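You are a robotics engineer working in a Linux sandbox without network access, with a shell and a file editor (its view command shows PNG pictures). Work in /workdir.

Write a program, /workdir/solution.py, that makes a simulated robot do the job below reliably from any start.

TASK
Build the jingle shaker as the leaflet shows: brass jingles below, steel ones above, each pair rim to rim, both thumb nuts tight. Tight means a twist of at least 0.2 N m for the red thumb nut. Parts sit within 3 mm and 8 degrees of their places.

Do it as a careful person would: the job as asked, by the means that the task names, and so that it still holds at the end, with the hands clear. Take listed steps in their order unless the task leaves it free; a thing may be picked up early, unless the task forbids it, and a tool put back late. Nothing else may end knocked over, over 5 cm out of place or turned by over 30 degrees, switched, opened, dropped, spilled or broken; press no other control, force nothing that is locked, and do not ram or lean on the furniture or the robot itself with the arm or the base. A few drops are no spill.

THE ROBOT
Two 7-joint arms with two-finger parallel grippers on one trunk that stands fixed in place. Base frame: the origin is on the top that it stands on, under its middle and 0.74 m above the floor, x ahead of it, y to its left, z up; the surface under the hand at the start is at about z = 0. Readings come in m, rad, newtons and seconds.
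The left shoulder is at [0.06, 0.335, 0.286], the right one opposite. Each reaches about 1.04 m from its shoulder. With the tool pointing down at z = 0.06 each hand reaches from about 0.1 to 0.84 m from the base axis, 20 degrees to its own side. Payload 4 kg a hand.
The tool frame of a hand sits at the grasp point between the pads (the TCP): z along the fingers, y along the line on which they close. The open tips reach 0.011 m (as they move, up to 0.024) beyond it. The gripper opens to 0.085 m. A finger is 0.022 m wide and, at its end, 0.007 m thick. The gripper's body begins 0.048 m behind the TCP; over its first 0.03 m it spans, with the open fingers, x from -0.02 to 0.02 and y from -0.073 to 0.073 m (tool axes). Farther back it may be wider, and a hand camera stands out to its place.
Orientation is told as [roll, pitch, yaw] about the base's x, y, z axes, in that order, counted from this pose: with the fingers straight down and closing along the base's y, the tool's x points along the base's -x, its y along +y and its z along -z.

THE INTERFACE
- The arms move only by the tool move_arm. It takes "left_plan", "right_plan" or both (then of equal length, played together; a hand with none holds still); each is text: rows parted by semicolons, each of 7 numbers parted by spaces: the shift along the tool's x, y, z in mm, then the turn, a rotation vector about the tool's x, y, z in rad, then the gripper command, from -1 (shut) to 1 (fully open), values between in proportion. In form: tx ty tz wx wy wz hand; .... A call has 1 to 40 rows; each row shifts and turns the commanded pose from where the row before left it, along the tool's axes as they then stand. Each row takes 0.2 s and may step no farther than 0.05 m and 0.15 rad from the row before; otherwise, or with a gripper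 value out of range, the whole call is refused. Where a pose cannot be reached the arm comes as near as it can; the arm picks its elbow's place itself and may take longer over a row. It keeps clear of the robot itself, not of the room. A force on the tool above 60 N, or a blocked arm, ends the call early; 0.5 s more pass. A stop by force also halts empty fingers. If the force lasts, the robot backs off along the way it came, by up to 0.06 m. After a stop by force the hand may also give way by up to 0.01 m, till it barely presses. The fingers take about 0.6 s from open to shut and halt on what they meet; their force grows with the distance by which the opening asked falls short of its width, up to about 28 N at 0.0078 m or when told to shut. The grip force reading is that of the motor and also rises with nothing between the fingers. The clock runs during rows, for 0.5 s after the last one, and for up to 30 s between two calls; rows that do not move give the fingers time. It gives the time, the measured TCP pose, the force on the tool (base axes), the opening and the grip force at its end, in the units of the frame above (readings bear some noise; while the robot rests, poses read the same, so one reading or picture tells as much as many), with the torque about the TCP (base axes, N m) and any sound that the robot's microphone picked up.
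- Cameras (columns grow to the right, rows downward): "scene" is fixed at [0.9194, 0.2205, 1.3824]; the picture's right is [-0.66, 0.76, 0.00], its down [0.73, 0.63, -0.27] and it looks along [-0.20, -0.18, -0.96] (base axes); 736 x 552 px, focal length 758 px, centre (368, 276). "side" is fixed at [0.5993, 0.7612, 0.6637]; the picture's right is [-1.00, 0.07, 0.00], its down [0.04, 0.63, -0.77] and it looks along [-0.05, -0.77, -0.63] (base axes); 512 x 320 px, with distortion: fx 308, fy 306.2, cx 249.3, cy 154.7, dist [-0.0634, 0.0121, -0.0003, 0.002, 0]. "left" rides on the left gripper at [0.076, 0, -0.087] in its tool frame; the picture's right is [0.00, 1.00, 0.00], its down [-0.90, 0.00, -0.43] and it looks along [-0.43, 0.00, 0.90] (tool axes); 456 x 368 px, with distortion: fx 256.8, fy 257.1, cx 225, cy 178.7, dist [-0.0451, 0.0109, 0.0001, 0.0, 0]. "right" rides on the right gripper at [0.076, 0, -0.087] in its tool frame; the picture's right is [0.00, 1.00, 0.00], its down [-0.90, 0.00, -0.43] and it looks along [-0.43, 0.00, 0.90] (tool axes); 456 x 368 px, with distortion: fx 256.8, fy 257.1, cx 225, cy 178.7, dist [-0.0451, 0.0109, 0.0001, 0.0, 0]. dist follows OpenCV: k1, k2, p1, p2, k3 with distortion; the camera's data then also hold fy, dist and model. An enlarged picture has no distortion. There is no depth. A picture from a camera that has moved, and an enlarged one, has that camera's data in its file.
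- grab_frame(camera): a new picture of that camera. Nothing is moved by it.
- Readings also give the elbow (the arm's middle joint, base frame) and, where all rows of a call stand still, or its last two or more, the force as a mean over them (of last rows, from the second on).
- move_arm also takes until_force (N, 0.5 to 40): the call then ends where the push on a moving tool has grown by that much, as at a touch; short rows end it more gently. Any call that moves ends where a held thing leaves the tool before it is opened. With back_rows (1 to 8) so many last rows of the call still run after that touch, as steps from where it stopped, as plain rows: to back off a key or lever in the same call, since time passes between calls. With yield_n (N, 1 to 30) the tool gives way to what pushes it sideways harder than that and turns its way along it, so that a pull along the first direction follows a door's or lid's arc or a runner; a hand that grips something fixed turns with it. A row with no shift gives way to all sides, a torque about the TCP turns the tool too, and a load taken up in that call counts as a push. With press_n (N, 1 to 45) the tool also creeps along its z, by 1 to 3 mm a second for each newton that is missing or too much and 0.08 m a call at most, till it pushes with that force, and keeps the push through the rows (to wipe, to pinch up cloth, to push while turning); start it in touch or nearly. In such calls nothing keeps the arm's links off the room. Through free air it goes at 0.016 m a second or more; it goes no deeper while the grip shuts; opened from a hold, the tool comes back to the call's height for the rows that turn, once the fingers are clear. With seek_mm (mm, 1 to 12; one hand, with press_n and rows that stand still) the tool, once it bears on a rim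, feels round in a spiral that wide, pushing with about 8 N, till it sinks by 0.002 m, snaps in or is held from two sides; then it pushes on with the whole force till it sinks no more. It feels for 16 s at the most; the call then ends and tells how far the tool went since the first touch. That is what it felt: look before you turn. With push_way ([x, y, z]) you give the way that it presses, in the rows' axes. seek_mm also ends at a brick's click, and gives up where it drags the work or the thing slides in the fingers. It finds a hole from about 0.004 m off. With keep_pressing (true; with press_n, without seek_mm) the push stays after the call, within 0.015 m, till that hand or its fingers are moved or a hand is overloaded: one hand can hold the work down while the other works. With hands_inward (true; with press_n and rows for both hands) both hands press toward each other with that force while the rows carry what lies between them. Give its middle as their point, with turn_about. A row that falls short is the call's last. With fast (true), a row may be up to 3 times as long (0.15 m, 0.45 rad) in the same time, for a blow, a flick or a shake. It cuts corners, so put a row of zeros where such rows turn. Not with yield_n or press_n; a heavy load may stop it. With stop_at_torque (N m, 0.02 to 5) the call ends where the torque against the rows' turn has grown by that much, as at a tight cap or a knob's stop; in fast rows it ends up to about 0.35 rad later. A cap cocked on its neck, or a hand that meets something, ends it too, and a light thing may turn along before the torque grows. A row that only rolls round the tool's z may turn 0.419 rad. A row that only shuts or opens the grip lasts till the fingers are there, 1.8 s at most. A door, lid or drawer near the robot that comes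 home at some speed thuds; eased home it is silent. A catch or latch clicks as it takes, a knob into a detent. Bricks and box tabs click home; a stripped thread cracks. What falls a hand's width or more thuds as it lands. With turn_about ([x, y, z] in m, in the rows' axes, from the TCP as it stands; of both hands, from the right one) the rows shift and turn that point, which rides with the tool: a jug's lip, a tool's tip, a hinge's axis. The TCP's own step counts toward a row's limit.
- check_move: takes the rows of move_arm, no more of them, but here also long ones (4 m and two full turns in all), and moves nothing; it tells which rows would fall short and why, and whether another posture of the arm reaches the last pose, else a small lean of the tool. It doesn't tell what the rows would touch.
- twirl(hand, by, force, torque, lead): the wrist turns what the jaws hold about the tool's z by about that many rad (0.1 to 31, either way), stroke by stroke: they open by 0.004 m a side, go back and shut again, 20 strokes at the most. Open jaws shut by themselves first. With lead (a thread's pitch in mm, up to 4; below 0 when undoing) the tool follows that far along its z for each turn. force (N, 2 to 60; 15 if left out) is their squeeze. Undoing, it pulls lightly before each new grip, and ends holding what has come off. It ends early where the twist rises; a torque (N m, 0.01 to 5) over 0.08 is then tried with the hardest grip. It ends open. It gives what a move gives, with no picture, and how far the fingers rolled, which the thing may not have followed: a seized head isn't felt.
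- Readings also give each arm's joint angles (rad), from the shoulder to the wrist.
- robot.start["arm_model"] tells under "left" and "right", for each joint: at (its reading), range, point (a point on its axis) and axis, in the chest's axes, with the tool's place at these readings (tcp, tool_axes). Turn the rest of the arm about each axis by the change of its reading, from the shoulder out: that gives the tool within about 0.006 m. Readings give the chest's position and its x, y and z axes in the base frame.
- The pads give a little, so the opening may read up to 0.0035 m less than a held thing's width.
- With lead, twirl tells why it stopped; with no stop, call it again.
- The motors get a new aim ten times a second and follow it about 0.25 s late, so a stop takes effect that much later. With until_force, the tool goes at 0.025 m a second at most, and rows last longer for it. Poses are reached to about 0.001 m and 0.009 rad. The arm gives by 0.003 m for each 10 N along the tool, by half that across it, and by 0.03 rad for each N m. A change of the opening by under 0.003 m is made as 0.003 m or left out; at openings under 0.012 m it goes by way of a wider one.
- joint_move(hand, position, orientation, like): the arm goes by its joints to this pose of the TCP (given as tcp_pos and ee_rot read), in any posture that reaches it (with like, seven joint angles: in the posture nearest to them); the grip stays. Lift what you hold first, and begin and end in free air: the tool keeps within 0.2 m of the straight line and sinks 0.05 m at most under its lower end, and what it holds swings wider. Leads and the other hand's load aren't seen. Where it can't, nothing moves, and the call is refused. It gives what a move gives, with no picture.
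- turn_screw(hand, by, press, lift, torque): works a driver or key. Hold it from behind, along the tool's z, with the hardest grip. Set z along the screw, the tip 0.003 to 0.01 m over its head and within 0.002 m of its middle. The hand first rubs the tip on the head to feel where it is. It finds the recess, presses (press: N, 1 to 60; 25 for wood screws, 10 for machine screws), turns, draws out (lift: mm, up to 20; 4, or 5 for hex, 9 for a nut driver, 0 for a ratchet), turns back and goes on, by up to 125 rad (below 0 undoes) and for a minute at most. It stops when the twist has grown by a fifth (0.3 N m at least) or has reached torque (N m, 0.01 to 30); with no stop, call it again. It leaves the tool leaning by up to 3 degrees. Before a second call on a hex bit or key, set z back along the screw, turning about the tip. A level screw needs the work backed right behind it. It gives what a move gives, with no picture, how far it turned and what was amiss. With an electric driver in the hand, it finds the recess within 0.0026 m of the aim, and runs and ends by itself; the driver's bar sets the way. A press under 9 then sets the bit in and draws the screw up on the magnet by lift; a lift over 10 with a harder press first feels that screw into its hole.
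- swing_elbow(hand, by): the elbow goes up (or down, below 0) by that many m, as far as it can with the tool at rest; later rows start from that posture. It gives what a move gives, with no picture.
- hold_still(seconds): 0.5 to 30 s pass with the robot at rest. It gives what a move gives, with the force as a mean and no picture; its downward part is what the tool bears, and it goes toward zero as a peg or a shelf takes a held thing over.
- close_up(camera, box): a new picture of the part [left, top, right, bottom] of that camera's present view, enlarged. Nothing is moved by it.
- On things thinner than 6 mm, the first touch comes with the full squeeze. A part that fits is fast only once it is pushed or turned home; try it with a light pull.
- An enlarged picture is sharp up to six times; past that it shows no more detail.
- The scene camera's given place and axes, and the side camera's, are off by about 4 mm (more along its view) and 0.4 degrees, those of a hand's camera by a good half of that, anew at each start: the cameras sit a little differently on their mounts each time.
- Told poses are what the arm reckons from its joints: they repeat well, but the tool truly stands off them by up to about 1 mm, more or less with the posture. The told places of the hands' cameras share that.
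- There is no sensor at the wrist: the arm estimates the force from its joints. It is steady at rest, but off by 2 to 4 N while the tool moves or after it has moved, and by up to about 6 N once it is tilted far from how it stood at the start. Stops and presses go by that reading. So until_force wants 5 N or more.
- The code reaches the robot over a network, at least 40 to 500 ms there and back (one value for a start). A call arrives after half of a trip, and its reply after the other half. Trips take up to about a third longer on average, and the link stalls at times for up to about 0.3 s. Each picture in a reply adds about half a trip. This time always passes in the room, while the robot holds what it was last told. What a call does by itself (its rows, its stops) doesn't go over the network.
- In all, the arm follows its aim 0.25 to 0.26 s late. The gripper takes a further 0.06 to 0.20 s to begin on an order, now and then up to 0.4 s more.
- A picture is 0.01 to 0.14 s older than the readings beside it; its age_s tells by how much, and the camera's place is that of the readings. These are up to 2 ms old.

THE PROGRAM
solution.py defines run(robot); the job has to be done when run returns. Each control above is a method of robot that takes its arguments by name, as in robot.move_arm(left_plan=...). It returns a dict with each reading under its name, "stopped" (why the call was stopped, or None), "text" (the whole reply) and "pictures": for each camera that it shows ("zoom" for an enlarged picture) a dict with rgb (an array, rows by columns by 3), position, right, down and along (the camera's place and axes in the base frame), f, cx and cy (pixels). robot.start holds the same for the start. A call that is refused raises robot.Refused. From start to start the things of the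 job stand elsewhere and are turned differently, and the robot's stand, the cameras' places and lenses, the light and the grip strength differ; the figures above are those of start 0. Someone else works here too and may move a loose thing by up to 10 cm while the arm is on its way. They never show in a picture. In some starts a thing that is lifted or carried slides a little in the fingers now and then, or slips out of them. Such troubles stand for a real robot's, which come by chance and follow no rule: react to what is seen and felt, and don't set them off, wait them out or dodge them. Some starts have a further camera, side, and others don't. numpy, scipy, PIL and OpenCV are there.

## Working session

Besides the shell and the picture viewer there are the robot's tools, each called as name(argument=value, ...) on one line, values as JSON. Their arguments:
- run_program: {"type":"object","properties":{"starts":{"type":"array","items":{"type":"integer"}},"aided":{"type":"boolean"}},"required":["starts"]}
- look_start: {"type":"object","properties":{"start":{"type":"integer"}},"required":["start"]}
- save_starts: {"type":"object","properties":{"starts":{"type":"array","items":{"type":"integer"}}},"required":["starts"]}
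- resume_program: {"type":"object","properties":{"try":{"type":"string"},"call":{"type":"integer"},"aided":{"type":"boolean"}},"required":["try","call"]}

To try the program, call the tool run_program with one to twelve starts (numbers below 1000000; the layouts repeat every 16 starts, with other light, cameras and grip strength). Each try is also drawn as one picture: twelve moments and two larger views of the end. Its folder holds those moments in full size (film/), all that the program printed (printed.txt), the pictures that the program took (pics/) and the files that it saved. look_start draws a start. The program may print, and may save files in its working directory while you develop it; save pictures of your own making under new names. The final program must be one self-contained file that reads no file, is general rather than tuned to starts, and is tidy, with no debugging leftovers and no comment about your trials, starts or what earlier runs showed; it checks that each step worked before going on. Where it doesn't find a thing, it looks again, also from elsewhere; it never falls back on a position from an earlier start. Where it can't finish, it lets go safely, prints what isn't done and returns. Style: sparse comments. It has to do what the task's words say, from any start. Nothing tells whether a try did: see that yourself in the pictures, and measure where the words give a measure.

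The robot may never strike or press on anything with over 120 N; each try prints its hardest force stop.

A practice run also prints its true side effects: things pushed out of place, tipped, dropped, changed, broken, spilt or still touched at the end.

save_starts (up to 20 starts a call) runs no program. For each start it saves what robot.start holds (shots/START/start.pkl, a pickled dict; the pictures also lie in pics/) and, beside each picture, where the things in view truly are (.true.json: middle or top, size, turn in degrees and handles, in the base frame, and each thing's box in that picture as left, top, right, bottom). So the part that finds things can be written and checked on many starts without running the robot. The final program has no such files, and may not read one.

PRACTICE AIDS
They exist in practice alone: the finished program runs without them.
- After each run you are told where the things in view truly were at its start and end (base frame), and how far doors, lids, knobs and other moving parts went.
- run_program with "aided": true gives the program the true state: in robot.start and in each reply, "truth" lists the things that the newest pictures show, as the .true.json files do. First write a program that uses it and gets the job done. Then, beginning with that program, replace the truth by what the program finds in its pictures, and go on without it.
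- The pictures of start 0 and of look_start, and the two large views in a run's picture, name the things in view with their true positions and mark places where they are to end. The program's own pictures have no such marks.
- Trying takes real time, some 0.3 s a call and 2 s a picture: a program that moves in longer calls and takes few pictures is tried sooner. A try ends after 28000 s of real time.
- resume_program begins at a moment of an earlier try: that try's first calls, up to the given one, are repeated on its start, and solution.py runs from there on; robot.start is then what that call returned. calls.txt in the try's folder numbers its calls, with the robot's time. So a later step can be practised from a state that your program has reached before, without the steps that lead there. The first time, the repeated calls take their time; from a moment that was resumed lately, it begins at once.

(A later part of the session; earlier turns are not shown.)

```bash
cd /workdir && cat src/f_survey.py src/b_view.py
```

```text
CELL = 0.0025
GRID = np.stack(np.meshgrid(np.arange(-0.1, 1.0, CELL), np.arange(-0.75, 0.75, CELL), indexing="ij"), -1)
LEAFLET = np.array([[-0.17 * t, y, z] for t in np.linspace(0, 1, 12) for y in np.linspace(-0.21, 0.21, 16)
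                    for z in (0.27 * t, 0.0)])


def colour_maps(view):
    """Which pixels have which colour, after balancing on the green table."""
    rgb = cv2.GaussianBlur(view.rgb, (0, 0), 0.7)
    r, g, b = np.moveaxis(np.log(rgb + 4), -1, 0)
    table = (g - r > 0.08) & (g - r < 0.33) & (g - b > -0.1) & (g - b < 0.3) & (g > 4)
    if table.mean() > 0.03:
        cast = [np.median((g - r)[table]) - 0.2, 0.0, np.median((g - b)[table]) - 0.125]
        rgb = rgb * np.exp(np.array(cast) + np.log(140) - np.median(g[table])).astype(np.float32)
    h, s, v = cv2.split(cv2.cvtColor(rgb, cv2.COLOR_RGB2HSV))
    r, g, b = cv2.split(rgb)
    chroma = np.hypot(1.8 * (g - r), (r + g) / 2 - b) / (v + 10)
    around = cv2.medianBlur(np.clip(v, 1, 255).astype(np.uint8), 51)
    dark = np.clip((0.9 - v / around) / 0.25, 0, 1) * np.clip((0.38 - chroma) / 0.12, 0, 1)
    return {"red": ndimage.binary_fill_holes(((h < 14) | (h > 335)) & (s > 0.25) & (v > 40)),
            "brass": (h > 36) & (h < 70) & (s > 0.56),
            "yellow": (h > 42) & (h < 70) & (s > 0.2),
            "green": ((g - r > 38) | (s > 0.33) & (v > 60)) & (h > 100) & (h < 165),
            "table": (h > 100) & (h < 190) & (s > 0.1) & (s < 0.36),
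            "black": np.maximum(dark, (chroma < 0.16) & (g - r < 12) & (b > r - 6) & (v < 170)),
            "steel": (v >= 95) & ((s < 0.12) | (s < 0.3) & (h > 185) & (h < 300)),
            "white": (v > 120) & (s < 0.22) & ((h < 100) | (h > 190) | (s < 0.08))}


def stencil(reach, yaw):
    ticks = np.arange(-int(reach / CELL), int(reach / CELL) + 1) * CELL
    x, y = np.meshgrid(ticks, ticks, indexing="ij")
    return x * np.cos(yaw) + y * np.sin(yaw), y * np.cos(yaw) - x * np.sin(yaw)


def slab(x, y, x0, x1, half):
    return (x > x0) & (x < x1) & (np.abs(y) < half)


class Chart:
    """A view's colours laid out on the table, where templates are tried."""

    def __init__(self, view, z=0.02):
        self.view, self.z = view, z
        self.uv = view.px(np.dstack([GRID, np.full(GRID.shape[:2], z)]))
        self.seen = view.shows(self.uv).astype(np.float32)
        self.maps = {name: view.sample(m.astype(np.float32), self.uv) for name, m in colour_maps(view).items()}

    def share(self, colour, region, seen):
        """For each cell, how much of the region round it has a colour; what isn't seen counts a little against."""
        kernel = region.astype(np.float32) / region.sum()
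        return (cv2.filter2D(colour * seen, -1, kernel, borderType=cv2.BORDER_CONSTANT)
                / (0.15 + 0.85 * cv2.filter2D(seen, -1, kernel, borderType=cv2.BORDER_CONSTANT)))

    def seen_without(self, clouds):
        return self.view.without(clouds).shows(self.uv).astype(np.float32)

    def best_pose(self, score, yaws, allowed=1.0):
        top = (-1.0, None, None)
        for yaw in yaws:
            scores = score(yaw) * allowed
            cell = np.unravel_index(scores.argmax(), scores.shape)
            if scores[cell] > top[0]:
                top = float(scores[cell]), np.r_[GRID[cell], self.z], yaw
        return top

    def search(self, score, period, allowed):
        yaw = self.best_pose(score, np.arange(0, period, 0.12), allowed)[2]
        return self.best_pose(score, yaw + np.arange(-3, 4) * 0.025, allowed)

    def leaflet(self, towards):
        """The score of the leaflet's lower edge, and points on the card and its foot."""
        white, table = self.maps["white"], self.maps["table"]

        def score(yaw):
            x, y = stencil(0.26, yaw)
            facing = (towards[:2] - GRID) @ heading(yaw)[:2] > 0.6 * np.linalg.norm(towards[:2] - GRID, axis=-1)
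            return facing * (self.share(white - table, slab(x, y, -0.04, 0, 0.21), self.seen)
                             + self.share(table - white, slab(x, y, -0.04, 0.03, 0.24) & ~slab(x, y, -1, 0, 0.21),
                                          self.seen)) / 2
        value, p, yaw = self.search(score, 2 * np.pi, 1.0)
        return value, p * FLAT + LEAFLET @ turn(UP * yaw).T

    def frame(self, allowed):
        red, table = self.maps["red"], self.maps["table"]

        def score(yaw):
            x, y = stencil(0.23, yaw)
            return (self.share(red, slab(x, y, 0.13, 0.212, 0.012), self.seen)
                    - self.share(red, slab(x, y, 0.1, 0.23, 0.03) & ~slab(x, y, 0.125, 0.218, 0.018), self.seen)
                    + self.share(1 - table - red, slab(x, y, -0.123, 0.123, 0.021), self.seen)
                    - self.share(1 - table, slab(x, y, -0.14, 0.22, 0.04) & ~slab(x, y, -0.128, 1, 0.027), self.seen) / 2) / 2
        value, p, yaw = self.search(score, 2 * np.pi, allowed)
        return Body("frame", p * FLAT, turn(UP * yaw)).placed(score=value)

    def rails(self, colour, allowed, clouds):
        paint, seen = self.maps[colour], self.seen_without(clouds)

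        def score(yaw):
            x, y = stencil(0.145, yaw)
            return (self.share(paint, slab(x, y, -0.124, 0.124, 0.015), seen)
                    - self.share(paint, slab(x, y, -0.14, 0.14, 0.03) & ~slab(x, y, -0.13, 0.13, 0.02), seen))
        value, p, yaw = self.search(score, np.pi, allowed)
        return [Body("rail", p + 0.005 * UP, turn(UP * yaw), colour).placed(score=value)] if value > 0.4 else []

    def discs(self, colour, allowed, clouds):
        part = Body(COLOUR_KINDS[colour][0], 0 * UP, EYE3, colour)
        r, paint, seen = part.shape.half[0], self.maps[colour], self.seen_without(clouds)
        d = np.hypot(*stencil(0.04, 0))
        inner = self.share(paint * seen, d < r, np.ones_like(seen))
        scores = allowed * (inner - self.share(paint, (d > r + 0.008) & (d < r + 0.016), seen))
        scores, found = cv2.GaussianBlur(scores.astype(np.float32), (0, 0), 1.0), []
        while scores.max() > 0.3 and len(found) < 10:
            cell = np.unravel_index(scores.argmax(), scores.shape)
            found.append(part.placed(np.r_[GRID[cell], self.z] - part.middle, score=float(scores[cell])))
            scores[np.linalg.norm(GRID - GRID[cell], axis=-1) < r + 0.01] = 0
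        return found

    def table(self):
        """The cells within the hull of the table's green."""
        green = ndimage.binary_opening(self.maps["table"] * self.seen > 0.5, iterations=3)
        labels, count = ndimage.label(green)
        areas = np.bincount(labels.ravel())
        cells = np.argwhere(green & (areas[labels] > 0.1 * areas[1:].max())) if count else np.zeros((1, 2))
        return cv2.fillConvexPoly(np.zeros(green.shape, np.uint8), cv2.convexHull(cells[:, ::-1].astype(np.int32)), 1) > 0
class View:
    """A picture with its camera; `mount` is the camera's mounting error in its own axes."""

    def __init__(self, picture, mount=np.zeros(6)):
        self.rgb = np.asarray(picture["rgb"], np.float32)
        self.h, self.w = self.rgb.shape[:2]
        u, _, vt = np.linalg.svd(np.column_stack([picture["right"], picture["down"], picture["along"]]))
        self.told_p, self.told_R = np.array(picture["position"], float), u @ vt
        self.f = np.array([picture["f"], picture.get("fy", picture["f"])], float)
        self.c = np.array([picture["cx"], picture["cy"]], float) - 0.5
        self.dist = np.array(picture.get("dist", np.zeros(5)), float)
        self.hidden = np.zeros((self.h, self.w), np.float32)
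        self.remount(mount)

    def remount(self, mount):
        self.mount = np.array(mount, float)
        self.p = self.told_p + self.told_R @ mount[:3]
        self.R = self.told_R @ turn(mount[3:])

    def bend(self, q):
        if not self.dist.any():
            return q
        k1, k2, p1, p2, k3 = self.dist
        x, y = q[..., 0], q[..., 1]
        r = np.minimum(x * x + y * y, 2.0)
        return np.stack([x * k + 2 * p1 * x * y + p2 * (r + 2 * x * x),
                         y * k + 2 * p2 * x * y + p1 * (r + 2 * y * y)], -1)

    def px(self, points):
        q = (np.asarray(points, float) - self.p) @ self.R
        return self.bend(q[..., :2] / np.maximum(q[..., 2:], 1e-3)) * self.f + self.c

    def slopes(self, points):
        """Pixels moved per metre along each base axis, for each point."""
        return np.stack([self.px(points + 1e-5 * e) - self.px(points) for e in EYE3], -1) * 1e5

    def scale(self, point):
        return self.f[0] / max((point - self.p) @ self.R[:, 2], 1e-3)

    def slide(self, point, z):
        """Where the line of sight through a point is at height z."""
        return self.p + (point - self.p) * (z - self.p[2]) / (point[2] - self.p[2])

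    def sample(self, image, uv):
        flat = np.clip(uv, -1e4, 1e4).astype(np.float32).reshape(-1, 2)
        n = len(flat)
        flat = np.concatenate([flat, np.zeros((-n % 1024 or 1024, 2), np.float32)]).reshape(-1, 1024, 2)
        out = cv2.remap(image, flat, None, cv2.INTER_LINEAR, borderMode=cv2.BORDER_REPLICATE)
        return out.reshape(-1, *image.shape[2:])[:n].reshape(*uv.shape[:-1], *image.shape[2:])

    def shows(self, uv):
        inside = ((uv >= 2) & (uv <= [self.w - 3, self.h - 3])).all(-1)
        return inside & (self.sample(self.hidden, uv) < 0.5)

    def without(self, clouds):
        """The same view with the hull of each cloud of points masked out."""
        view = copy.copy(self)
        view.hidden = self.hidden.copy()
        for cloud in clouds:
            ahead = cloud[(cloud - self.p) @ self.R[:, 2] > 0.02]
            if len(ahead) > 2:
                hull = cv2.convexHull(np.clip(np.rint(self.px(ahead)), -2e4, 2e4).astype(np.int32))
                cv2.fillConvexPoly(view.hidden, hull, 1.0)
        return view

    def edge_maps(self):
        """Edge strength for eight directions of the edge's normal."""
        smooth = cv2.GaussianBlur(self.rgb, (0, 0), 1.0)
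        gx, gy = (cv2.Sobel(smooth, -1, *d, ksize=1) / 2 for d in ((1, 0), (0, 1)))
        raw = [contrast(gx * np.cos(a) + gy * np.sin(a), smooth) for a in np.arange(8, dtype=np.float32) * np.pi / 8]
        maps = [np.maximum(raw[k] - raw[k - 4] - 0.3, 0) for k in range(8)]
        maps = [cv2.GaussianBlur(m / (m + 2.0), (0, 0), 1.2) for m in maps]
        return np.array([m - 0.5 * cv2.blur(m, (15, 15)) for m in maps], np.float32)


def contrast(gradient, colour):
    shade = gradient.mean(-1, keepdims=True)
    return np.sqrt(shade[..., 0] ** 2 + 3 * ((gradient - shade) ** 2).sum(-1)) * 130 / (colour.mean(-1) + 40)


def project_edges(view, body):
    """A body's edge points that show in a view, with their pixels, slopes and normals."""
    points, tangents = body.edges(view.p)
    shown = view.shows(view.px(points))
    points, slopes = points[shown], view.slopes(points[shown])
    along = unit(np.einsum("nij,nj->ni", slopes, tangents[shown]))
    return points, view.px(points), slopes, along[:, ::-1] * [-1, 1]


def match(view, body, span, axes=EYE3):
    """The body shifted, along the first two axes, to where its edges lie best on the picture's."""
    _, uv, slopes, normals = project_edges(view, body)
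    if len(uv) < 20:
        return body.placed(score=0.0)
    ticks = np.linspace(-span, span, 2 * int(min(span * view.scale(body.p) / 1.5, 32)) + 3)
    grid = np.stack(np.meshgrid(ticks, ticks), -1).reshape(-1, 2)
    at = np.rint(uv[..., None] + slopes @ axes[:, :2] @ grid.T).astype(np.int32)
    direction = np.rint(np.arctan2(normals[:, 1], normals[:, 0]) * 8 / np.pi).astype(int) % 8
    hits = view.edge_maps[direction[:, None], np.clip(at[:, 1], 0, view.h - 1), np.clip(at[:, 0], 0, view.w - 1)]
    score = hits.mean(0) * (1 - 0.05 * (grid ** 2).sum(1) / span ** 2)
    return body.placed(body.p + axes[:, :2] @ grid[score.argmax()], score=float(score.max()))


def profiles(view, uv, normals, reach):
    """Edge strength along each normal, from -reach to reach pixels."""
    at = uv[:, None] + np.arange(-reach - 3, reach + 4)[None, :, None] * normals[:, None]
    along = (normals[:, ::-1] * [-1, 1])[:, None]
    colour = sum(view.sample(view.rgb, at + k * along) for k in (-2, -1, 0, 1, 2)) / 5
    gradient = ndimage.gaussian_filter1d(colour, 0.9, axis=1, order=1, mode="nearest")
    return (contrast(gradient, colour) * view.shows(at))[:, 3:-3]


def peaks(strength, expected, width):
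    """Offset and strength of the best edge near the expected offset."""
    reach = strength.shape[1] // 2
    offsets = np.arange(-reach, reach + 1)
    top = np.zeros_like(strength, bool)
    top[:, 1:-1] = (strength[:, 1:-1] > strength[:, :-2]) & (strength[:, 1:-1] >= strength[:, 2:])
    score = top * strength / (strength + 6) * np.exp(-0.5 * ((offsets - expected[:, None]) / width) ** 2)
    i, k = np.arange(len(strength)), np.clip(score.argmax(1), 1, 2 * reach - 1)
    a, b, c = strength[i, k - 1], strength[i, k], strength[i, k + 1]
    return offsets[k] + np.clip(0.5 * (a - c) / np.minimum(a - 2 * b + c, -1e-6), -0.5, 0.5), b * top[i, k]


def refine(views, body, shift, spin, axes=EYE3, widths=(3.0, 2.0, 1.5), remount=False):
    """Robust fit of a body's edges, its score being the share that is met.

    `shift` and `spin` tell how well the pose is known along and about the axes; with `remount`
    the camera's mounting is fitted as well."""
    sigma = np.r_[shift * np.ones(3), spin * np.ones(3), remount * np.repeat([0.003, 0.005], 3)]
    x, fitted, mount = np.zeros(12), body, views[0].mount
    for width in widths:
        strength, J = [], []
        for view in views:
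            points, uv, slopes, normals = project_edges(view, fitted)
            g = np.einsum("ni,nij->nj", normals, slopes)
            J.append(sigma * np.hstack([g @ axes, np.cross(points - fitted.p, g) @ axes,
                                        -g @ view.R, -np.cross(points - view.p, g) @ view.R]))
            strength.append(profiles(view, uv, normals, int(2.5 * width) + 3))
        strength, J, step = np.concatenate(strength), np.concatenate(J), np.zeros(12)
        if len(J) < 20:
            return body.placed(score=0.0)
        for _ in range(5):
            d, g = peaks(strength, J @ step, width)
            w = g / (g + 4) * np.maximum(1 - ((d - J @ step) / (1.5 * width)) ** 2, 0) ** 2
            step = np.linalg.solve(J.T @ (J * w[:, None]) + np.eye(12), J.T @ (w * d) - x)
        x += step
        change = x * sigma
        met = np.exp(-0.5 * (d - J @ step) ** 2) * np.clip(g - 1, 0, 1.5) / 1.5
        fitted = body.placed(body.p + axes @ change[:3], turn(axes @ change[3:6]) @ body.R, float(met.mean()))
        if remount:
            for view in views:
                view.remount(mount + change[6:])
    return fitted
```

```bash
cd /workdir && cat src/c_shapes.py src/d_arm.py src/z_log.py; cat ov.py resume.py ed.py lg.sh; cat /tmp/l2.py /tmp/noton.py
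```

```text
# Sizes in metres. A part's origin is the middle of its upper face (of the flange, for a jingle);
# the frame's is on the table under the middle pin, with x toward the handle.
PINS, BOLTS = (-0.056, 0.0, 0.056), (-0.108, 0.108)
PIN_TOP, BOLT_TOP, BAR_TOP, TRAY_TOP = 0.089, 0.101, 0.018, 0.009
CROWN, KNOB = 0.0048, 0.011


def across(v):
    return np.array([-v[1], v[0], 0.0])


def circle(centre, r, n, middle=0.0, half=np.pi):
    """Points and tangents of a level circle or arc; r may be a function of the angle."""
    def at(a):
        return centre + (r(a) if callable(r) else r) * np.hstack([np.cos(a), np.sin(a), 0 * a])
    angles = middle + half * (2 * (np.arange(n)[:, None] + 0.5) / n - 1)
    return at(angles), unit(at(angles + 1e-4) - at(angles))


def line(a, b, n):
    return a + (np.arange(n)[:, None] + 0.5) / n * (b - a), np.tile(unit(b - a), (n, 1))


def flanks(eye, top, length, r, n):
    """The two outline edges of an upright cylinder."""
    out = (eye - top) * FLAT
    s = r / max(size(out), 1.05 * r)
    sides = [top + r * (s * unit(out) + k * np.sqrt(1 - s * s) * across(unit(out))) for k in (-1, 1)]
    return [line(side, side - length * UP, n) for side in sides]


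def jingle_edges(eye, crown):
    return [circle(0 * UP, 0.022, 56), circle(0 * UP, 0.0188, 40),
            circle(crown * UP, 0.0078, 28), circle(crown * UP, 0.0029, 14)]


def faces(eye, length):
    """Whether the top and the bottom of a cylinder show."""
    return eye[2] > 0.1 * size(eye), eye[2] < -length - 0.1 * size(eye)


def spacer_edges(eye):
    edges = flanks(eye, 0 * UP, 0.026, 0.01, 14)
    for end, shows in zip((0 * UP, -0.026 * UP), faces(eye, 0.026)):
        edges += [circle(end, 0.01, 60), circle(end, 0.00425, 30)] if shows else [circle(end, 0.01, 24, bearing(eye), 1.3)]
    return edges


@functools.lru_cache(None)
def lobe(z, r, n, angle):
    """The stretch of a nut's rim that is alike on all its ten lobes: some of the crest, and one flank."""
    return circle(z * UP, lambda a: r * (1 - 0.446 * np.maximum(a - angle, 0)), n, angle, np.pi / 20)


def nut_edges(eye):
    angles, (top, bottom) = np.arange(10) * np.pi / 5, faces(eye, KNOB)
    edges = [lobe(z, 0.0135, 6, a) for z, shows in ((0.0, top), (-KNOB, bottom))
             for a in angles if shows or heading(a) @ unit(eye * FLAT) > 0.35]
    edges += [circle(-0.015 * UP, 0.0032, 20)] if bottom else [lobe(0.0, 0.00325, 2, a) for a in angles if top]
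    points, tangents = circle(-0.015 * UP, 0.008, 40)
    beyond = np.linalg.norm((points + (eye - points) * (0.015 - KNOB) / (eye[2] + 0.015)) * FLAT, axis=1) > 0.0135
    seen = bottom | beyond & (points @ (eye * FLAT) > 0)
    return edges + [(points[seen], tangents[seen])]


def block_edges(eye, x0, x1, half, top, bottom, r, ends=(X, -X)):
    """The outline of a block whose edges are rounded with radius r."""
    edges = []
    for out in (Y, -Y, *ends):
        run, (lo, hi), off = (Y, (-half, half), max(out[0] * x0, out[0] * x1)) if out[0] else (X, (x0, x1), half)
        heights = [top - r] if eye @ out < off else [bottom + r] if r else [bottom, top]
        for z in heights:
            core = (off - r) * out + z * UP
            normal = unit(np.cross(run, eye - core))
            edge = core + r * normal * np.sign(normal @ out)
            edges.append(line(edge + (lo + r + 0.002) * run, edge + (hi - r - 0.002) * run, int(8 + 130 * (hi - lo))))
    return edges


def rail_edges(eye):
    holes = [circle(s * X, 0.0035 if s in BOLTS else 0.0028, 16) for s in PINS + BOLTS]
    return holes + block_edges(eye, -0.125, 0.125, 0.016, 0.0, -0.01, 0.0)


def post_edges(eye, s):
    top, tip, r, taper = (BOLT_TOP, 0.002, 0.003, 0.0015) if s in BOLTS else (PIN_TOP, 0.0008, 0.002, 0.002)
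    apex = s * X + top * UP
    shoulder = apex - taper * UP
    return ([circle(apex, tip, 24 if s in BOLTS else 8), circle(shoulder, r, 14, bearing(apex - eye), 1.35)]
            + flanks(eye, shoulder, 0.012, r, 8) + flanks(eye, shoulder - 0.012 * UP, 0.05, r, 10))


def frame_edges(eye):
    return (block_edges(eye, -0.125, 0.125, 0.023, BAR_TOP, 0.0, 0.003)
            + block_edges(eye, 0.125, 0.215, 0.014, BAR_TOP, 0.0, 0.007, [X])
            + [edge for s in PINS + BOLTS for edge in post_edges(eye, s)])


def lattice(lo, hi, counts=(2, 2, 2)):
    return np.array(list(itertools.product(*(np.linspace(a, b, n) for a, b, n in zip(lo, hi, counts)))))


def balls(points, r):
    return np.column_stack([points, np.full(len(points), r)])


@dataclass
class Kind:
    edges: object
    half: tuple
    below: float
    above: float = 0.0
    grip: float = 0.0
    gap: float = 0.0


KINDS = {
    "cup": Kind(functools.partial(jingle_edges, crown=-CROWN), (0.022, 0.022), 0.0054, grip=0.0048, gap=0.012),
    "dome": Kind(functools.partial(jingle_edges, crown=CROWN), (0.022, 0.022), 0.0006, CROWN, grip=0.0048, gap=0.012),
    "spacer": Kind(spacer_edges, (0.01, 0.01), 0.026, grip=0.012, gap=0.014),
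    "nut": Kind(nut_edges, (0.0135, 0.0135), 0.015, grip=0.010, gap=0.012),
    "rail": Kind(rail_edges, (0.125, 0.016), 0.01, grip=0.0095, gap=0.014),
    "frame": Kind(frame_edges, (0.125, 0.023), 0.0, BAR_TOP),
}


class Body:
    """A rigid thing and its pose.

    The frame's `stack` holds the parts on it, in its own axes; the edges of its `marks` count as its own.
    A loose part's `ledges` are the obstacles seen round it; one that has fallen on the frame lies on a `perch`."""

    def __init__(self, kind, p, R=EYE3, colour=None):
        self.kind, self.colour, self.score, self.checked, self.laid = kind, colour, 0.0, False, False
        self.p, self.R, self.stack, self.marks = np.array(p, float), R, [], []
        self.perch, self.ledges = 0.0, np.zeros((0, 4))

    @property
    def shape(self):
        return KINDS[self.kind]

    @property
    def tilt(self):
        return size(swing(UP, self.R[:, 2]))

    @property
    def middle(self):
        return self.world(UP * (self.shape.above - self.shape.below) / 2)

    def placed(self, p=None, R=None, score=None):
        body = copy.copy(self)
        body.p, body.R = self.p if p is None else p, self.R if R is None else R
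        body.score = self.score if score is None else score
        return body

    def carried(self, p, R):
        """This body's pose in the base frame, given that it is told in the axes at p, R."""
        return self.placed(p + R @ self.p, R @ self.R)

    def within(self, p, R):
        return self.placed((self.p - p) @ R, R.T @ self.R)

    def world(self, points):
        return self.p + points @ self.R.T

    def bounds(self):
        return np.r_[-np.array(self.shape.half), -self.shape.below], np.r_[self.shape.half, self.shape.above]

    def hull(self, margin=0.0):
        lo, hi = self.bounds()
        if hi[0] != hi[1]:
            return self.world(lattice(lo - margin, hi + margin, (12, 2, 2)))
        return self.world(np.vstack([circle(z * UP, hi[0] + margin, 16)[0] for z in (lo[2] - margin, hi[2] + margin)]))

    def edges(self, eye):
        eye = (eye - self.p) @ self.R
        edges = self.shape.edges(eye) + [mark.edges(eye) for mark in self.marks]
        points, tangents = (np.concatenate(each) for each in zip(*edges))
        seen = np.ones(len(points), bool)
        for part in self.stack:
            near, far = np.sort([(part.p + corner - points) / (eye - points + 1e-12) for corner in part.bounds()], 0)
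            seen &= np.maximum(near.max(1), 0.001) > far.min(1)
        return self.world(points[seen]), tangents[seen] @ self.R.T

    def spheres(self):
        """Spheres that fill the body, as rows of centre and radius."""
        if self.kind == "frame":
            local = np.vstack([balls(lattice([-0.116, -0.014, 0.009], [0.116, 0.014, 0.009], (24, 3, 1)), 0.009),
                               balls(lattice([0.13, -0.005, 0.009], [0.206, 0.005, 0.009], (9, 2, 1)), 0.009)]
                              + [balls(line(s * X + BAR_TOP * UP, s * X + top * UP, 14)[0], 0.003)
                                 for posts, top in ((PINS, PIN_TOP), (BOLTS, BOLT_TOP)) for s in posts]
                              + [part.spheres() for part in self.stack])
        elif self.kind == "rail":
            local = balls(lattice([-0.12, -0.011, -0.005], [0.12, 0.011, -0.005], (25, 3, 1)), 0.005)
        elif self.kind == "spacer":
            local = balls(lattice(-0.019 * UP, -0.007 * UP, (1, 1, 3)), 0.0105)
        elif self.kind == "nut":
            local = balls(circle(-0.006 * UP, 0.0075, 8)[0], 0.0065)
        else:
            local = balls(np.vstack([circle(0 * UP, 0.02, 16)[0], circle(0 * UP, 0.009, 6)[0]]), 0.002)
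        return np.column_stack([self.world(local[:, :3]), local[:, 3]])


def hand_boxes(width):
    """Low and high corners of boxes round the hand, in tool axes; the fingers come first."""
    y, tip = width / 2, tip_reach(width)
    finger = np.array([[[-0.011, y, tip - 0.038], [0.011, y + 0.008, tip]],
                       [[-0.009, y + 0.007, tip - 0.03], [0.009, y + 0.014, tip - 0.013]],
                       [[-0.009, y + 0.003, tip - 0.044], [0.009, y + 0.024, tip - 0.028]],
                       [[-0.02, y + 0.003, tip - 0.06], [0.02, y + 0.033, tip - 0.042]]])
    other = np.sort(finger * [1, -1, 1], axis=1)
    return np.vstack([finger, other, [[[-0.02, -0.07, -0.085], [0.02, 0.07, -0.048]],
                                      [[-0.043, -0.045, -0.16], [0.043, 0.045, -0.078]],
                                      [[-0.046, -0.046, -0.35], [0.046, 0.046, -0.16]],
                                      [[0.03, -0.024, -0.135], [0.112, 0.024, -0.069]],
                                      [[0.03, -0.048, -0.19], [0.085, 0.048, -0.145]]]])
class Arm:
    UPPER, FORE, WRIST = 0.4208, 0.3143, 0.3095

    def __init__(self, robot, name):
        self.robot, self.name = robot, name
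        self.side = 1.0 if name == "left" else -1.0
        self.shoulder = np.array([0.06, 0.335 * self.side, 0.286])
        self.mount, self.lens, self.held, self.hazards = np.zeros(6), None, None, np.zeros((0, 3))
        self.read(robot.start)
        self.opening = self.width
        self.rebase()

    def read(self, reply):
        self.p = np.array(reply[self.name + "_tcp_pos"], float)
        self.R = Rotation.from_euler("xyz", reply[self.name + "_ee_rot"]).as_matrix() @ DOWN
        self.force = np.array(reply[self.name + "_contact_force"], float)
        self.torque = np.array(reply[self.name + "_wrist_torque"], float)
        self.joints = np.array(reply[self.name + "_joint angles"], float)
        self.elbow = np.array(reply[self.name + "_elbow"], float)
        self.width = float(reply[self.name + "_width"])
        self.squeeze = float(reply[self.name + "_grip_force"])
        self.stopped = reply.get("stopped")

    def rebase(self):
        """The robot's commanded pose is never told, so it is tracked here from the last known one."""
        self.aim_p, self.aim_R, self.samples = self.p.copy(), self.R.copy(), 1

    def posture(self, p, R):
        """For poses with the elbow upright: the wrist's distance, the elbow, and the last three joints' turn."""
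        reach = p - self.WRIST * R[..., 2] - self.shoulder
        d = np.linalg.norm(reach, axis=-1, keepdims=True)
        hinge = unit(np.cross(UP, reach))
        along = (self.UPPER ** 2 - self.FORE ** 2 + d * d) / (2 * d)
        elbow = (along * reach + np.sqrt(np.maximum(self.UPPER ** 2 - along ** 2, 0)) * np.cross(reach, hinge)) / d
        forearm = unit(reach - elbow)
        axis = np.cross(forearm, R[..., 2])
        twist = np.arctan2(dot(forearm, np.cross(hinge, axis)), dot(hinge, axis))
        bend = np.arccos(np.clip(dot(forearm, R[..., 2]), -1, 1))
        roll = np.arctan2(dot(R[..., 2], np.cross(axis, R[..., 1])), -dot(axis, R[..., 1]))
        return d[..., 0], self.shoulder + elbow, twist, bend, roll

    def roll(self, p, R):
        return float(self.posture(p, R)[4])

    def strain(self, p, R):
        """How awkward poses are for the arm, and how near they bring its links to a hazard."""
        d, elbow, twist, bend, roll = self.posture(p, R)
        t = np.linspace(0, 1, 12).reshape(-1, *[1] * elbow.ndim)
        links = np.concatenate([elbow + t * (end - elbow) for end in (self.shoulder, p - self.WRIST * R[..., 2])])
        gap = cdist(links.reshape(-1, 3), self.hazards).min(1, initial=1.0).reshape(links.shape[:-1]).min(0) - 0.048
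        lean = dot(elbow - self.shoulder, unit((p - self.WRIST * R[..., 2] - self.shoulder) * FLAT)) / self.UPPER
        return (over(-gap, -0.04, 0.01) + over(-gap, -0.015, 0.001) + over(d, 0.67, 0.03) + over(d, 0.715, 0.003)
                + over(-d, -0.36, 0.06) + over(-d, -0.27, 0.005) + over(-lean, -0.16, 0.07)
                + over(np.abs(roll), 1.2, 0.6) + over(np.abs(roll), 2.1, 0.1) + over(np.abs(twist), 1.3, 0.25)
                + over(bend, 1.85, 0.05) + over(-bend, -0.4, 0.1))

    def spheres(self, p=None, R=None, slack=0.0):
        """Spheres round the arm as it stands, or as it would stand at a pose, with some slack for the elbow."""
        p, R, elbow = (self.p, self.R, self.elbow) if p is None else (p, R, self.posture(p, R)[1])
        joints = [self.shoulder * FLAT, self.shoulder, elbow, p - self.WRIST * R[:, 2], p - 0.03 * R[:, 2]]
        links = np.vstack([line(a, b, 10)[0] for a, b in zip(joints, joints[1:])])
        camera = p + np.array([[0.08, 0, -0.105], [0.05, 0, -0.165]]) @ R.T
        return np.vstack([balls(links, 0.055), balls(camera, 0.045), balls([elbow], 0.055 + slack)])

    def clearance(self):
        """The gap from the arm's links, as they stand, to the hazards and to the unknown room at the robot's side."""
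        gap = cdist(self.spheres()[10:30, :3], self.hazards).min(initial=1.0) - 0.048
        return min(gap, 0.48 - self.side * self.elbow[1])

    def outline(self):
        """Clouds of points whose hulls cover the arm, for the picture of another camera."""
        cube = lattice(-np.ones(3), np.ones(3))
        return self.fingers(0.008, None) + [ball[:3] + 0.9 * ball[3] * cube for ball in self.spheres()[:36]]

    def fingers(self, margin=0.0004, boxes=9):
        return [self.p + lattice(lo - margin, hi + margin, (3, 3, 3)) @ self.R.T
                for lo, hi in hand_boxes(self.width)[:boxes]]

    def load(self, margin=0.002):
        return [self.held.carried(self.p, self.R).hull(margin)] if self.held else []

    def sees(self, places, R, points):
        """From which of these places the hand's camera would see all the points, past its fingers and load."""
        lens, p, S = self.lens
        view = lens.without([p + (cloud - self.p) @ self.R @ S.T for cloud in self.fingers() + self.load()])
        return view.shows(view.px(p + (points - places[:, None]) @ R @ S.T)).all(1)

    def photo(self, point=None, radius=0.0):
        """A picture from the hand, enlarged to a radius round a point if one is given."""
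        if point is None or self.lens is None:
            reply = self.robot.grab_frame(camera=self.name)
            view = View(reply["pictures"][self.name], self.mount)
            self.lens = view, self.p.copy(), self.R.copy()
        if point is not None:
            lens, p, R = self.lens
            lens.remount(self.mount)
            there, full = p + R @ ((point - self.p) @ self.R), np.array([lens.w, lens.h])
            half = full / 2 * np.clip(2 * radius * lens.scale(there) / lens.h, 1 / 6, 1)
            middle = np.clip(lens.px(there), half, full - half)
            box = [int(round(v)) for v in np.r_[middle - half, middle + half]]
            view = View(self.robot.close_up(camera=self.name, box=box)["pictures"]["zoom"], self.mount)
        LOG.view(self, view)  # dev
        return view.without(self.fingers())

    def path(self, start, end, step, angle=0.14):
        """Poses from start to end, rolling the way that keeps the last joint off its ends."""
        (p0, R0), (p1, R1) = start, end
        (yaw0, lean0), (yaw1, lean1) = yaw_and_lean(R0), yaw_and_lean(R1)
        roll0, joint = self.roll(p0, R0), -self.side * self.joints[6]
        if size(p0 - self.aim_p) < 1e-9 and abs(roll0) > 2.0:
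            roll0 = joint + wrap(roll0 - joint)
        sweep = wrap(yaw1 - yaw0)
        if size(p1 - p0) > 0.02 or abs(sweep) > 0.3:
            sweep += 2 * np.pi * round((self.roll(p1, R1) - roll0 - sweep) / (2 * np.pi))
        n = int(max(1, np.ceil(size(p1 - p0) / step), np.ceil((abs(sweep) + size(lean1 - lean0)) / angle)))
        return [(p0 + t * (p1 - p0), turn(lean0 + t * (lean1 - lean0)) @ tool(yaw0 + t * sweep))
                for t in np.arange(1, n + 1) / n]

    def rolled(self, by, step=0.41):
        """Poses that wait for the fingers and then roll the hand about its own axis."""
        return [(self.aim_p, self.aim_R @ turn(UP * a)) for a in np.linspace(0, by, int(abs(by) / step) + 2)]

    def rows(self, poses):
        p0, R0, out = self.aim_p, self.aim_R, []
        grip = np.clip(self.opening / 0.0425 - 1, -1, 1)
        for p, R in poses:
            out.append("%.3f %.3f %.3f %.6f %.6f %.6f %.4f" % (*(1000 * R0.T @ (p - p0)), *rotvec(R0.T @ R), grip))
            p0, R0 = p, R
        return {self.name + "_plan": ";".join(out)}

    def play(self, poses, touch=False, **options):
        """Runs the poses as rows; without `touch`, anything that stops the arm is a setback."""
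        for k in range(0, len(poses), 40):
            reply, before = self.robot.move_arm(**self.rows(poses[k:k + 40]), **options), self.aim_p
            self.read(reply)
            self.aim_p, self.aim_R = poses[k:k + 40][-1]
            miss, twist = self.p - self.aim_p, rotvec(self.R @ self.aim_R.T)
            astray = size(miss) > (0.015 if touch else 0.006) or size(twist) > 0.05
            LOG.move(self, reply, miss, twist)  # dev
            if self.stopped or astray or "commanded pose" in reply["text"] or "out of reach" in reply["text"]:
                self.rebase()
                if touch and self.stopped and "left the tool" not in self.stopped:
                    return
                raise Setback(self.stopped or "the %s arm did not get where it was sent" % self.name)
            if self.held and self.width < grip_width(self.held) - 0.005:
                raise Setback("the %s slipped out" % self.held.kind)
            if not touch and size(self.aim_p - before) > 0.001:
                self.samples += 1
                self.aim_p = self.aim_p + max(0.25, 1 / self.samples) * miss
                self.aim_R = turn(max(0.15, 1 / self.samples) * twist) @ self.aim_R

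    def go(self, p, R=None, step=0.04, rest=0, **options):
        end = np.array(p, float), self.aim_R if R is None else R
        self.play(self.path((self.aim_p, self.aim_R), end, step) + [end] * rest, **options)

    def glide(self, poses):
        """Goes a long way in stretches, keeping the elbow upright."""
        for stretch in np.array_split(np.arange(len(poses)), (len(poses) + 6) // 7):
            self.play([poses[k] for k in stretch])
            self.raise_elbow()

    def settle(self, p, R, step=0.02):
        for _ in range(3):
            self.go(p, R, step, rest=1)
            if size((self.p - p) * [1, 1, 0.4]) < 0.0007:
                return

    def jaws(self, opening):
        self.opening = opening
        self.play([(self.aim_p, self.aim_R)] * 3, touch=True)

    def raise_elbow(self):
        """Brings an elbow that has drifted aside back upright, where the planning expects it."""
        if size(self.elbow - self.posture(self.p, self.R)[1]) > 0.07:
            with contextlib.suppress(self.robot.Refused):
                LOG.say("  elbow", size(self.elbow - self.posture(self.p, self.R)[1]), self.p)  # dev
                self.read(self.robot.swing_elbow(hand=self.name, by=0.2))
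                LOG.say("  elbow", size(self.elbow - self.posture(self.p, self.R)[1]), self.p)  # dev

    def unwind(self):
        """Goes by the joints to a plain posture, high over the table."""
        with contextlib.suppress(self.robot.Refused):
            self.read(self.robot.joint_move(hand=self.name, position=[0.47, 0.32 * self.side, 0.41],
                                            orientation=[0.0, 0.0, 3.1], like=[0.0, 0.25, 0.0, 1.4, 0.0, 1.5, 0.0]))
            self.rebase()
import pickle, time as _time
np.set_printoptions(suppress=True, linewidth=220, precision=4)
import builtins
_out=open('log.txt','w')
def print(*a):
    builtins.print(*a,file=_out,flush=True)
    if str(a[0]).startswith(('Setback','The shaker','Not done')): builtins.print(*a)
class _Log:
    def __init__(s): s.n=0; s.f=None; s.calls=0; s.t=0
    def move(s,a,reply,miss,twist):
        s.t=reply['t']; s.calls+=1
        extra={k:v for k,v in reply.items() if not(k.startswith(('left','right','chest','stopped','stops so')) or k in('t','text','truth','pictures'))}
        print('   ',a.name[0],reply['t'],a.p,'e',np.round(miss*1000,1),np.round(twist*1000).astype(int),'F',a.force,'Tz',a.torque[2],'w',a.width,a.squeeze,'q',np.round(a.joints,1),'ed %.0f gap %.0f'%(1000*size(a.elbow-a.posture(a.p,a.R)[1]),1000*(gap_between(a.spheres()[10:30],balls(a.hazards,0))+0.008 if len(a.hazards) else 1)),(a.stopped or '')[:90],extra or '')
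    def say(s,*a): print(*[np.round(x,4) if isinstance(x,(float,np.floating,np.ndarray)) else x for x in a])
    def pic(s,**d):
        if s.f is None: s.f=open('log.pkl','wb')
        pickle.dump(d,s.f); s.f.flush(); print('  pic',s.n,d.get('tag','')); s.n+=1
LOG=_Log()
def _view(s,arm,view):
    s.v=view; view.n=s.n
    d=dict(position=view.told_p,right=view.told_R[:,0],down=view.told_R[:,1],along=view.told_R[:,2],f=view.f[0],fy=view.f[1],cx=view.c[0]+.5,cy=view.c[1]+.5,dist=view.dist,jpg=cv2.imencode('.jpg',view.rgb.astype(np.uint8),[1,96,cv2.IMWRITE_JPEG_SAMPLING_FACTOR,cv2.IMWRITE_JPEG_SAMPLING_FACTOR_444])[1],mount=view.mount,n=s.n)
    if arm: d.update(hand=arm.name,tcp=arm.p,R=arm.R,w=arm.width)
    if s.f is None: s.f=open('log.pkl','wb')
    pickle.dump(d,s.f); s.f.flush(); s.n+=1
def _fit(s,tag,b,view,ref):
    print('  FIT',tag,'#%s'%(view.n if view else '-'),b.kind,b.colour,'score %.2f'%b.score,np.round(b.p*1000,1),'d',np.round((b.middle-ref.middle)*1000,1),'tilt %.1f'%np.degrees(b.tilt),'yaw %.2f'%np.degrees(bearing(b.R[:,0])) if b.kind in('rail','frame') else '')
    if view:
        pickle.dump(dict(fit=tag,n=view.n,kind=b.kind,colour=b.colour,p=b.p,R=b.R,score=b.score,ref_p=ref.p,ref_R=ref.R,ref_kind=ref.kind,stack=[(x.kind,x.p) for x in b.stack]),s.f); s.f.flush()
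_Log.view=_view; _Log.fit=_fit
def _state(s,J):
    d=dict(t=s.t,mounts=[a.mount for a in J.arms],frame=(J.frame.p,J.frame.R),n=len(J.stack),scene=J.scene_mount,rests=J.rests,leaflet=J.leaflet)
    pickle.dump(d,open('state_%02d_%d.pkl'%(len(J.stack),s.t),'wb'))
_Log.state=_state
# usage: python ov.py RUN "[n,...]" [cols] [scale] [raw]
import sys; sys.path.insert(0,'/workdir')
from sol import *
def getview(log,n):
    d=[d for d in log if d.get('n')==n and 'jpg' in d][0]
    v=View(dict(d,rgb=cv2.imdecode(d['jpg'],1)),d['mount']); v.d=d; v.n=n
    if 'tcp' in d:
        v=v.without([d['tcp']+lattice(lo-0.0004,hi+0.0004,(3,3,3))@d['R'].T for lo,hi in hand_boxes(d['w'])[:9]])
    return v
def getfits(log,n):
    out=[]
    for d in log:
        if d.get('n')==n and 'fit' in d:
            b=Body(d['kind'],d['p'],d['R'],d['colour']); b.score=d['score']; b.stack=[Body(k,p) for k,p in d['stack']]; b.tag=d['fit']
            b.ref=Body(d['ref_kind'],d['ref_p'],d['ref_R'],d['colour']); b.ref.stack=b.stack; out.append(b)
    return out
def overlay(v,bodies,s=1):
    im=cv2.resize((v.rgb*(1-0.25*v.hidden[...,None])).astype(np.uint8),None,fx=s,fy=s,interpolation=cv2.INTER_CUBIC)
    for b in bodies:
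        P=b.edges(v.p)[0]; im=draw(v,P[v.shows(v.px(P))],(0,255,255) if b.kind=='nut' else (255,0,255),im,s)
    return im
if __name__=='__main__':
    log=load(sys.argv[1]); ims=[];lab=[]
    for n in eval(sys.argv[2]):
        v=getview(log,n); f=getfits(log,n)
        ims.append(overlay(v,[] if 'raw' in sys.argv else f,456/v.w)); lab.append('#%d '%n+' '.join('%s %.2f'%(b.tag,b.score) for b in f))
    sheet(ims,cols=int(sys.argv[3]) if len(sys.argv)>3 else 4,labels=lab,scale=float(sys.argv[4]) if len(sys.argv)>4 else 1)
import sys,glob,re
# usage: python resume.py RUN SEAT [index]  -> builds solution.py that resumes there
run,seat=sys.argv[1],int(sys.argv[2]); k=int(sys.argv[3]) if len(sys.argv)>3 else 0
from dev import rundir
import pickle,os
d=rundir(run)
f=sorted(glob.glob(d+'/state_%02d_*.pkl'%seat),key=os.path.getmtime)[k]; st=pickle.load(open(f,'rb'))
calls=[l.split() for l in open(d+'/calls.txt') if l[0].isdigit()]
c=[int(l[0]) for l in calls if abs(float(l[1])-st['t'])<0.06 and l[3]=='move_arm']
print('try',os.path.basename(d),'call',c)
open('/tmp/extra.py','w').write("""
def _prep(self):
    st=pickle.load(open(%r,'rb'))
    for a,m in zip(self.arms,st['mounts']): a.mount=m; a.hazards=st['leaflet'][st['leaflet'][:,2]>0.1]
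    self.frame=Body('frame',*st['frame']); self.frame.stack=self.stack; self.stack+=[s.placed(s.p.copy()) for s in SEATS[:st['n']]]
    self.scene_mount,self.rests,self.leaflet=st['scene'],st['rests'],st['leaflet']
    self.survey()
Job.prepare=_prep
"""%f)
os.system('python /workdir/build.py /tmp/extra.py '+' '.join(sys.argv[4:]))
def sub(f,a,b,c=1):
    f='/workdir/src/'+[x for x in __import__('os').listdir('/workdir/src') if x.startswith(f)][0]
    s=open(f).read(); assert a in s,(f,a); open(f,'w').write(s.replace(a,b,c))
def between(f,a,b,new):
    f='/workdir/src/'+[x for x in __import__('os').listdir('/workdir/src') if x.startswith(f)][0]
    s=open(f).read(); i=s.index(a); j=s.index(b,i) if b else len(s); open(f,'w').write(s[:i]+new+s[j:])
#!/bin/bash
# lg.sh RUN START from to
sed -n "$3,$4p" /workdir/runs/$(printf %03d $1)_start$2/log.txt | sed -E -e 's/\] \[[-0-9 ]*\] F/] F/' -e 's/ Tz [-0-9.]* / /' -e 's/  +/ /g' -e 's/\[ /[/g' | cut -c1-${5:-190}
import sys,time; sys.path.insert(0,'/workdir')
from ov import *
log=load('24.12')
for n in (103,107,111,115,118,121):
    v=getview(log,n); f=getfits(log,n)[0]; t=time.time(); b=locate(v,f.ref,0.03); print(n,round(b.score,2),np.round(b.middle*1000),round(b.tilt,2),round(time.time()-t,1))
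import glob,re,sys
for d in sorted(glob.glob('runs/%s_start*'%sys.argv[1])):
    L=open(d+'/log.txt').read().split('\n')
    for i,l in enumerate(L):
        if l.startswith('NOT ON') or l.startswith('STUCK'):
            mv=[x for x in L[i-5:i] if re.match(r'\s+[lr] ',x)][-3:]
            f=lambda x:' '.join(re.sub(r'\s+',' ',re.search(r' %s \[([^]]*)\]'%k,x).group(1)).strip().join('[]') for k in 'eF')
            h=[x for x in L[i-3:i] if 'FIT hold' in x][-1]
            h=re.sub(r'\s+',' ',h); 
            print(d[14:],i+1,mv[-1].split()[0],' '.join(h.split()[2:5]),'|',' '.join(f(x) for x in mv[1:]),'|',h[h.index(' d ['):].split('yaw')[0],l[:12],l.split()[-2:])
```

```bash
cd /workdir && ./lg.sh 025 111 690 790 200
```

```text
sed: can't read /workdir/runs/021_start111/log.txt: No such file or directory
```

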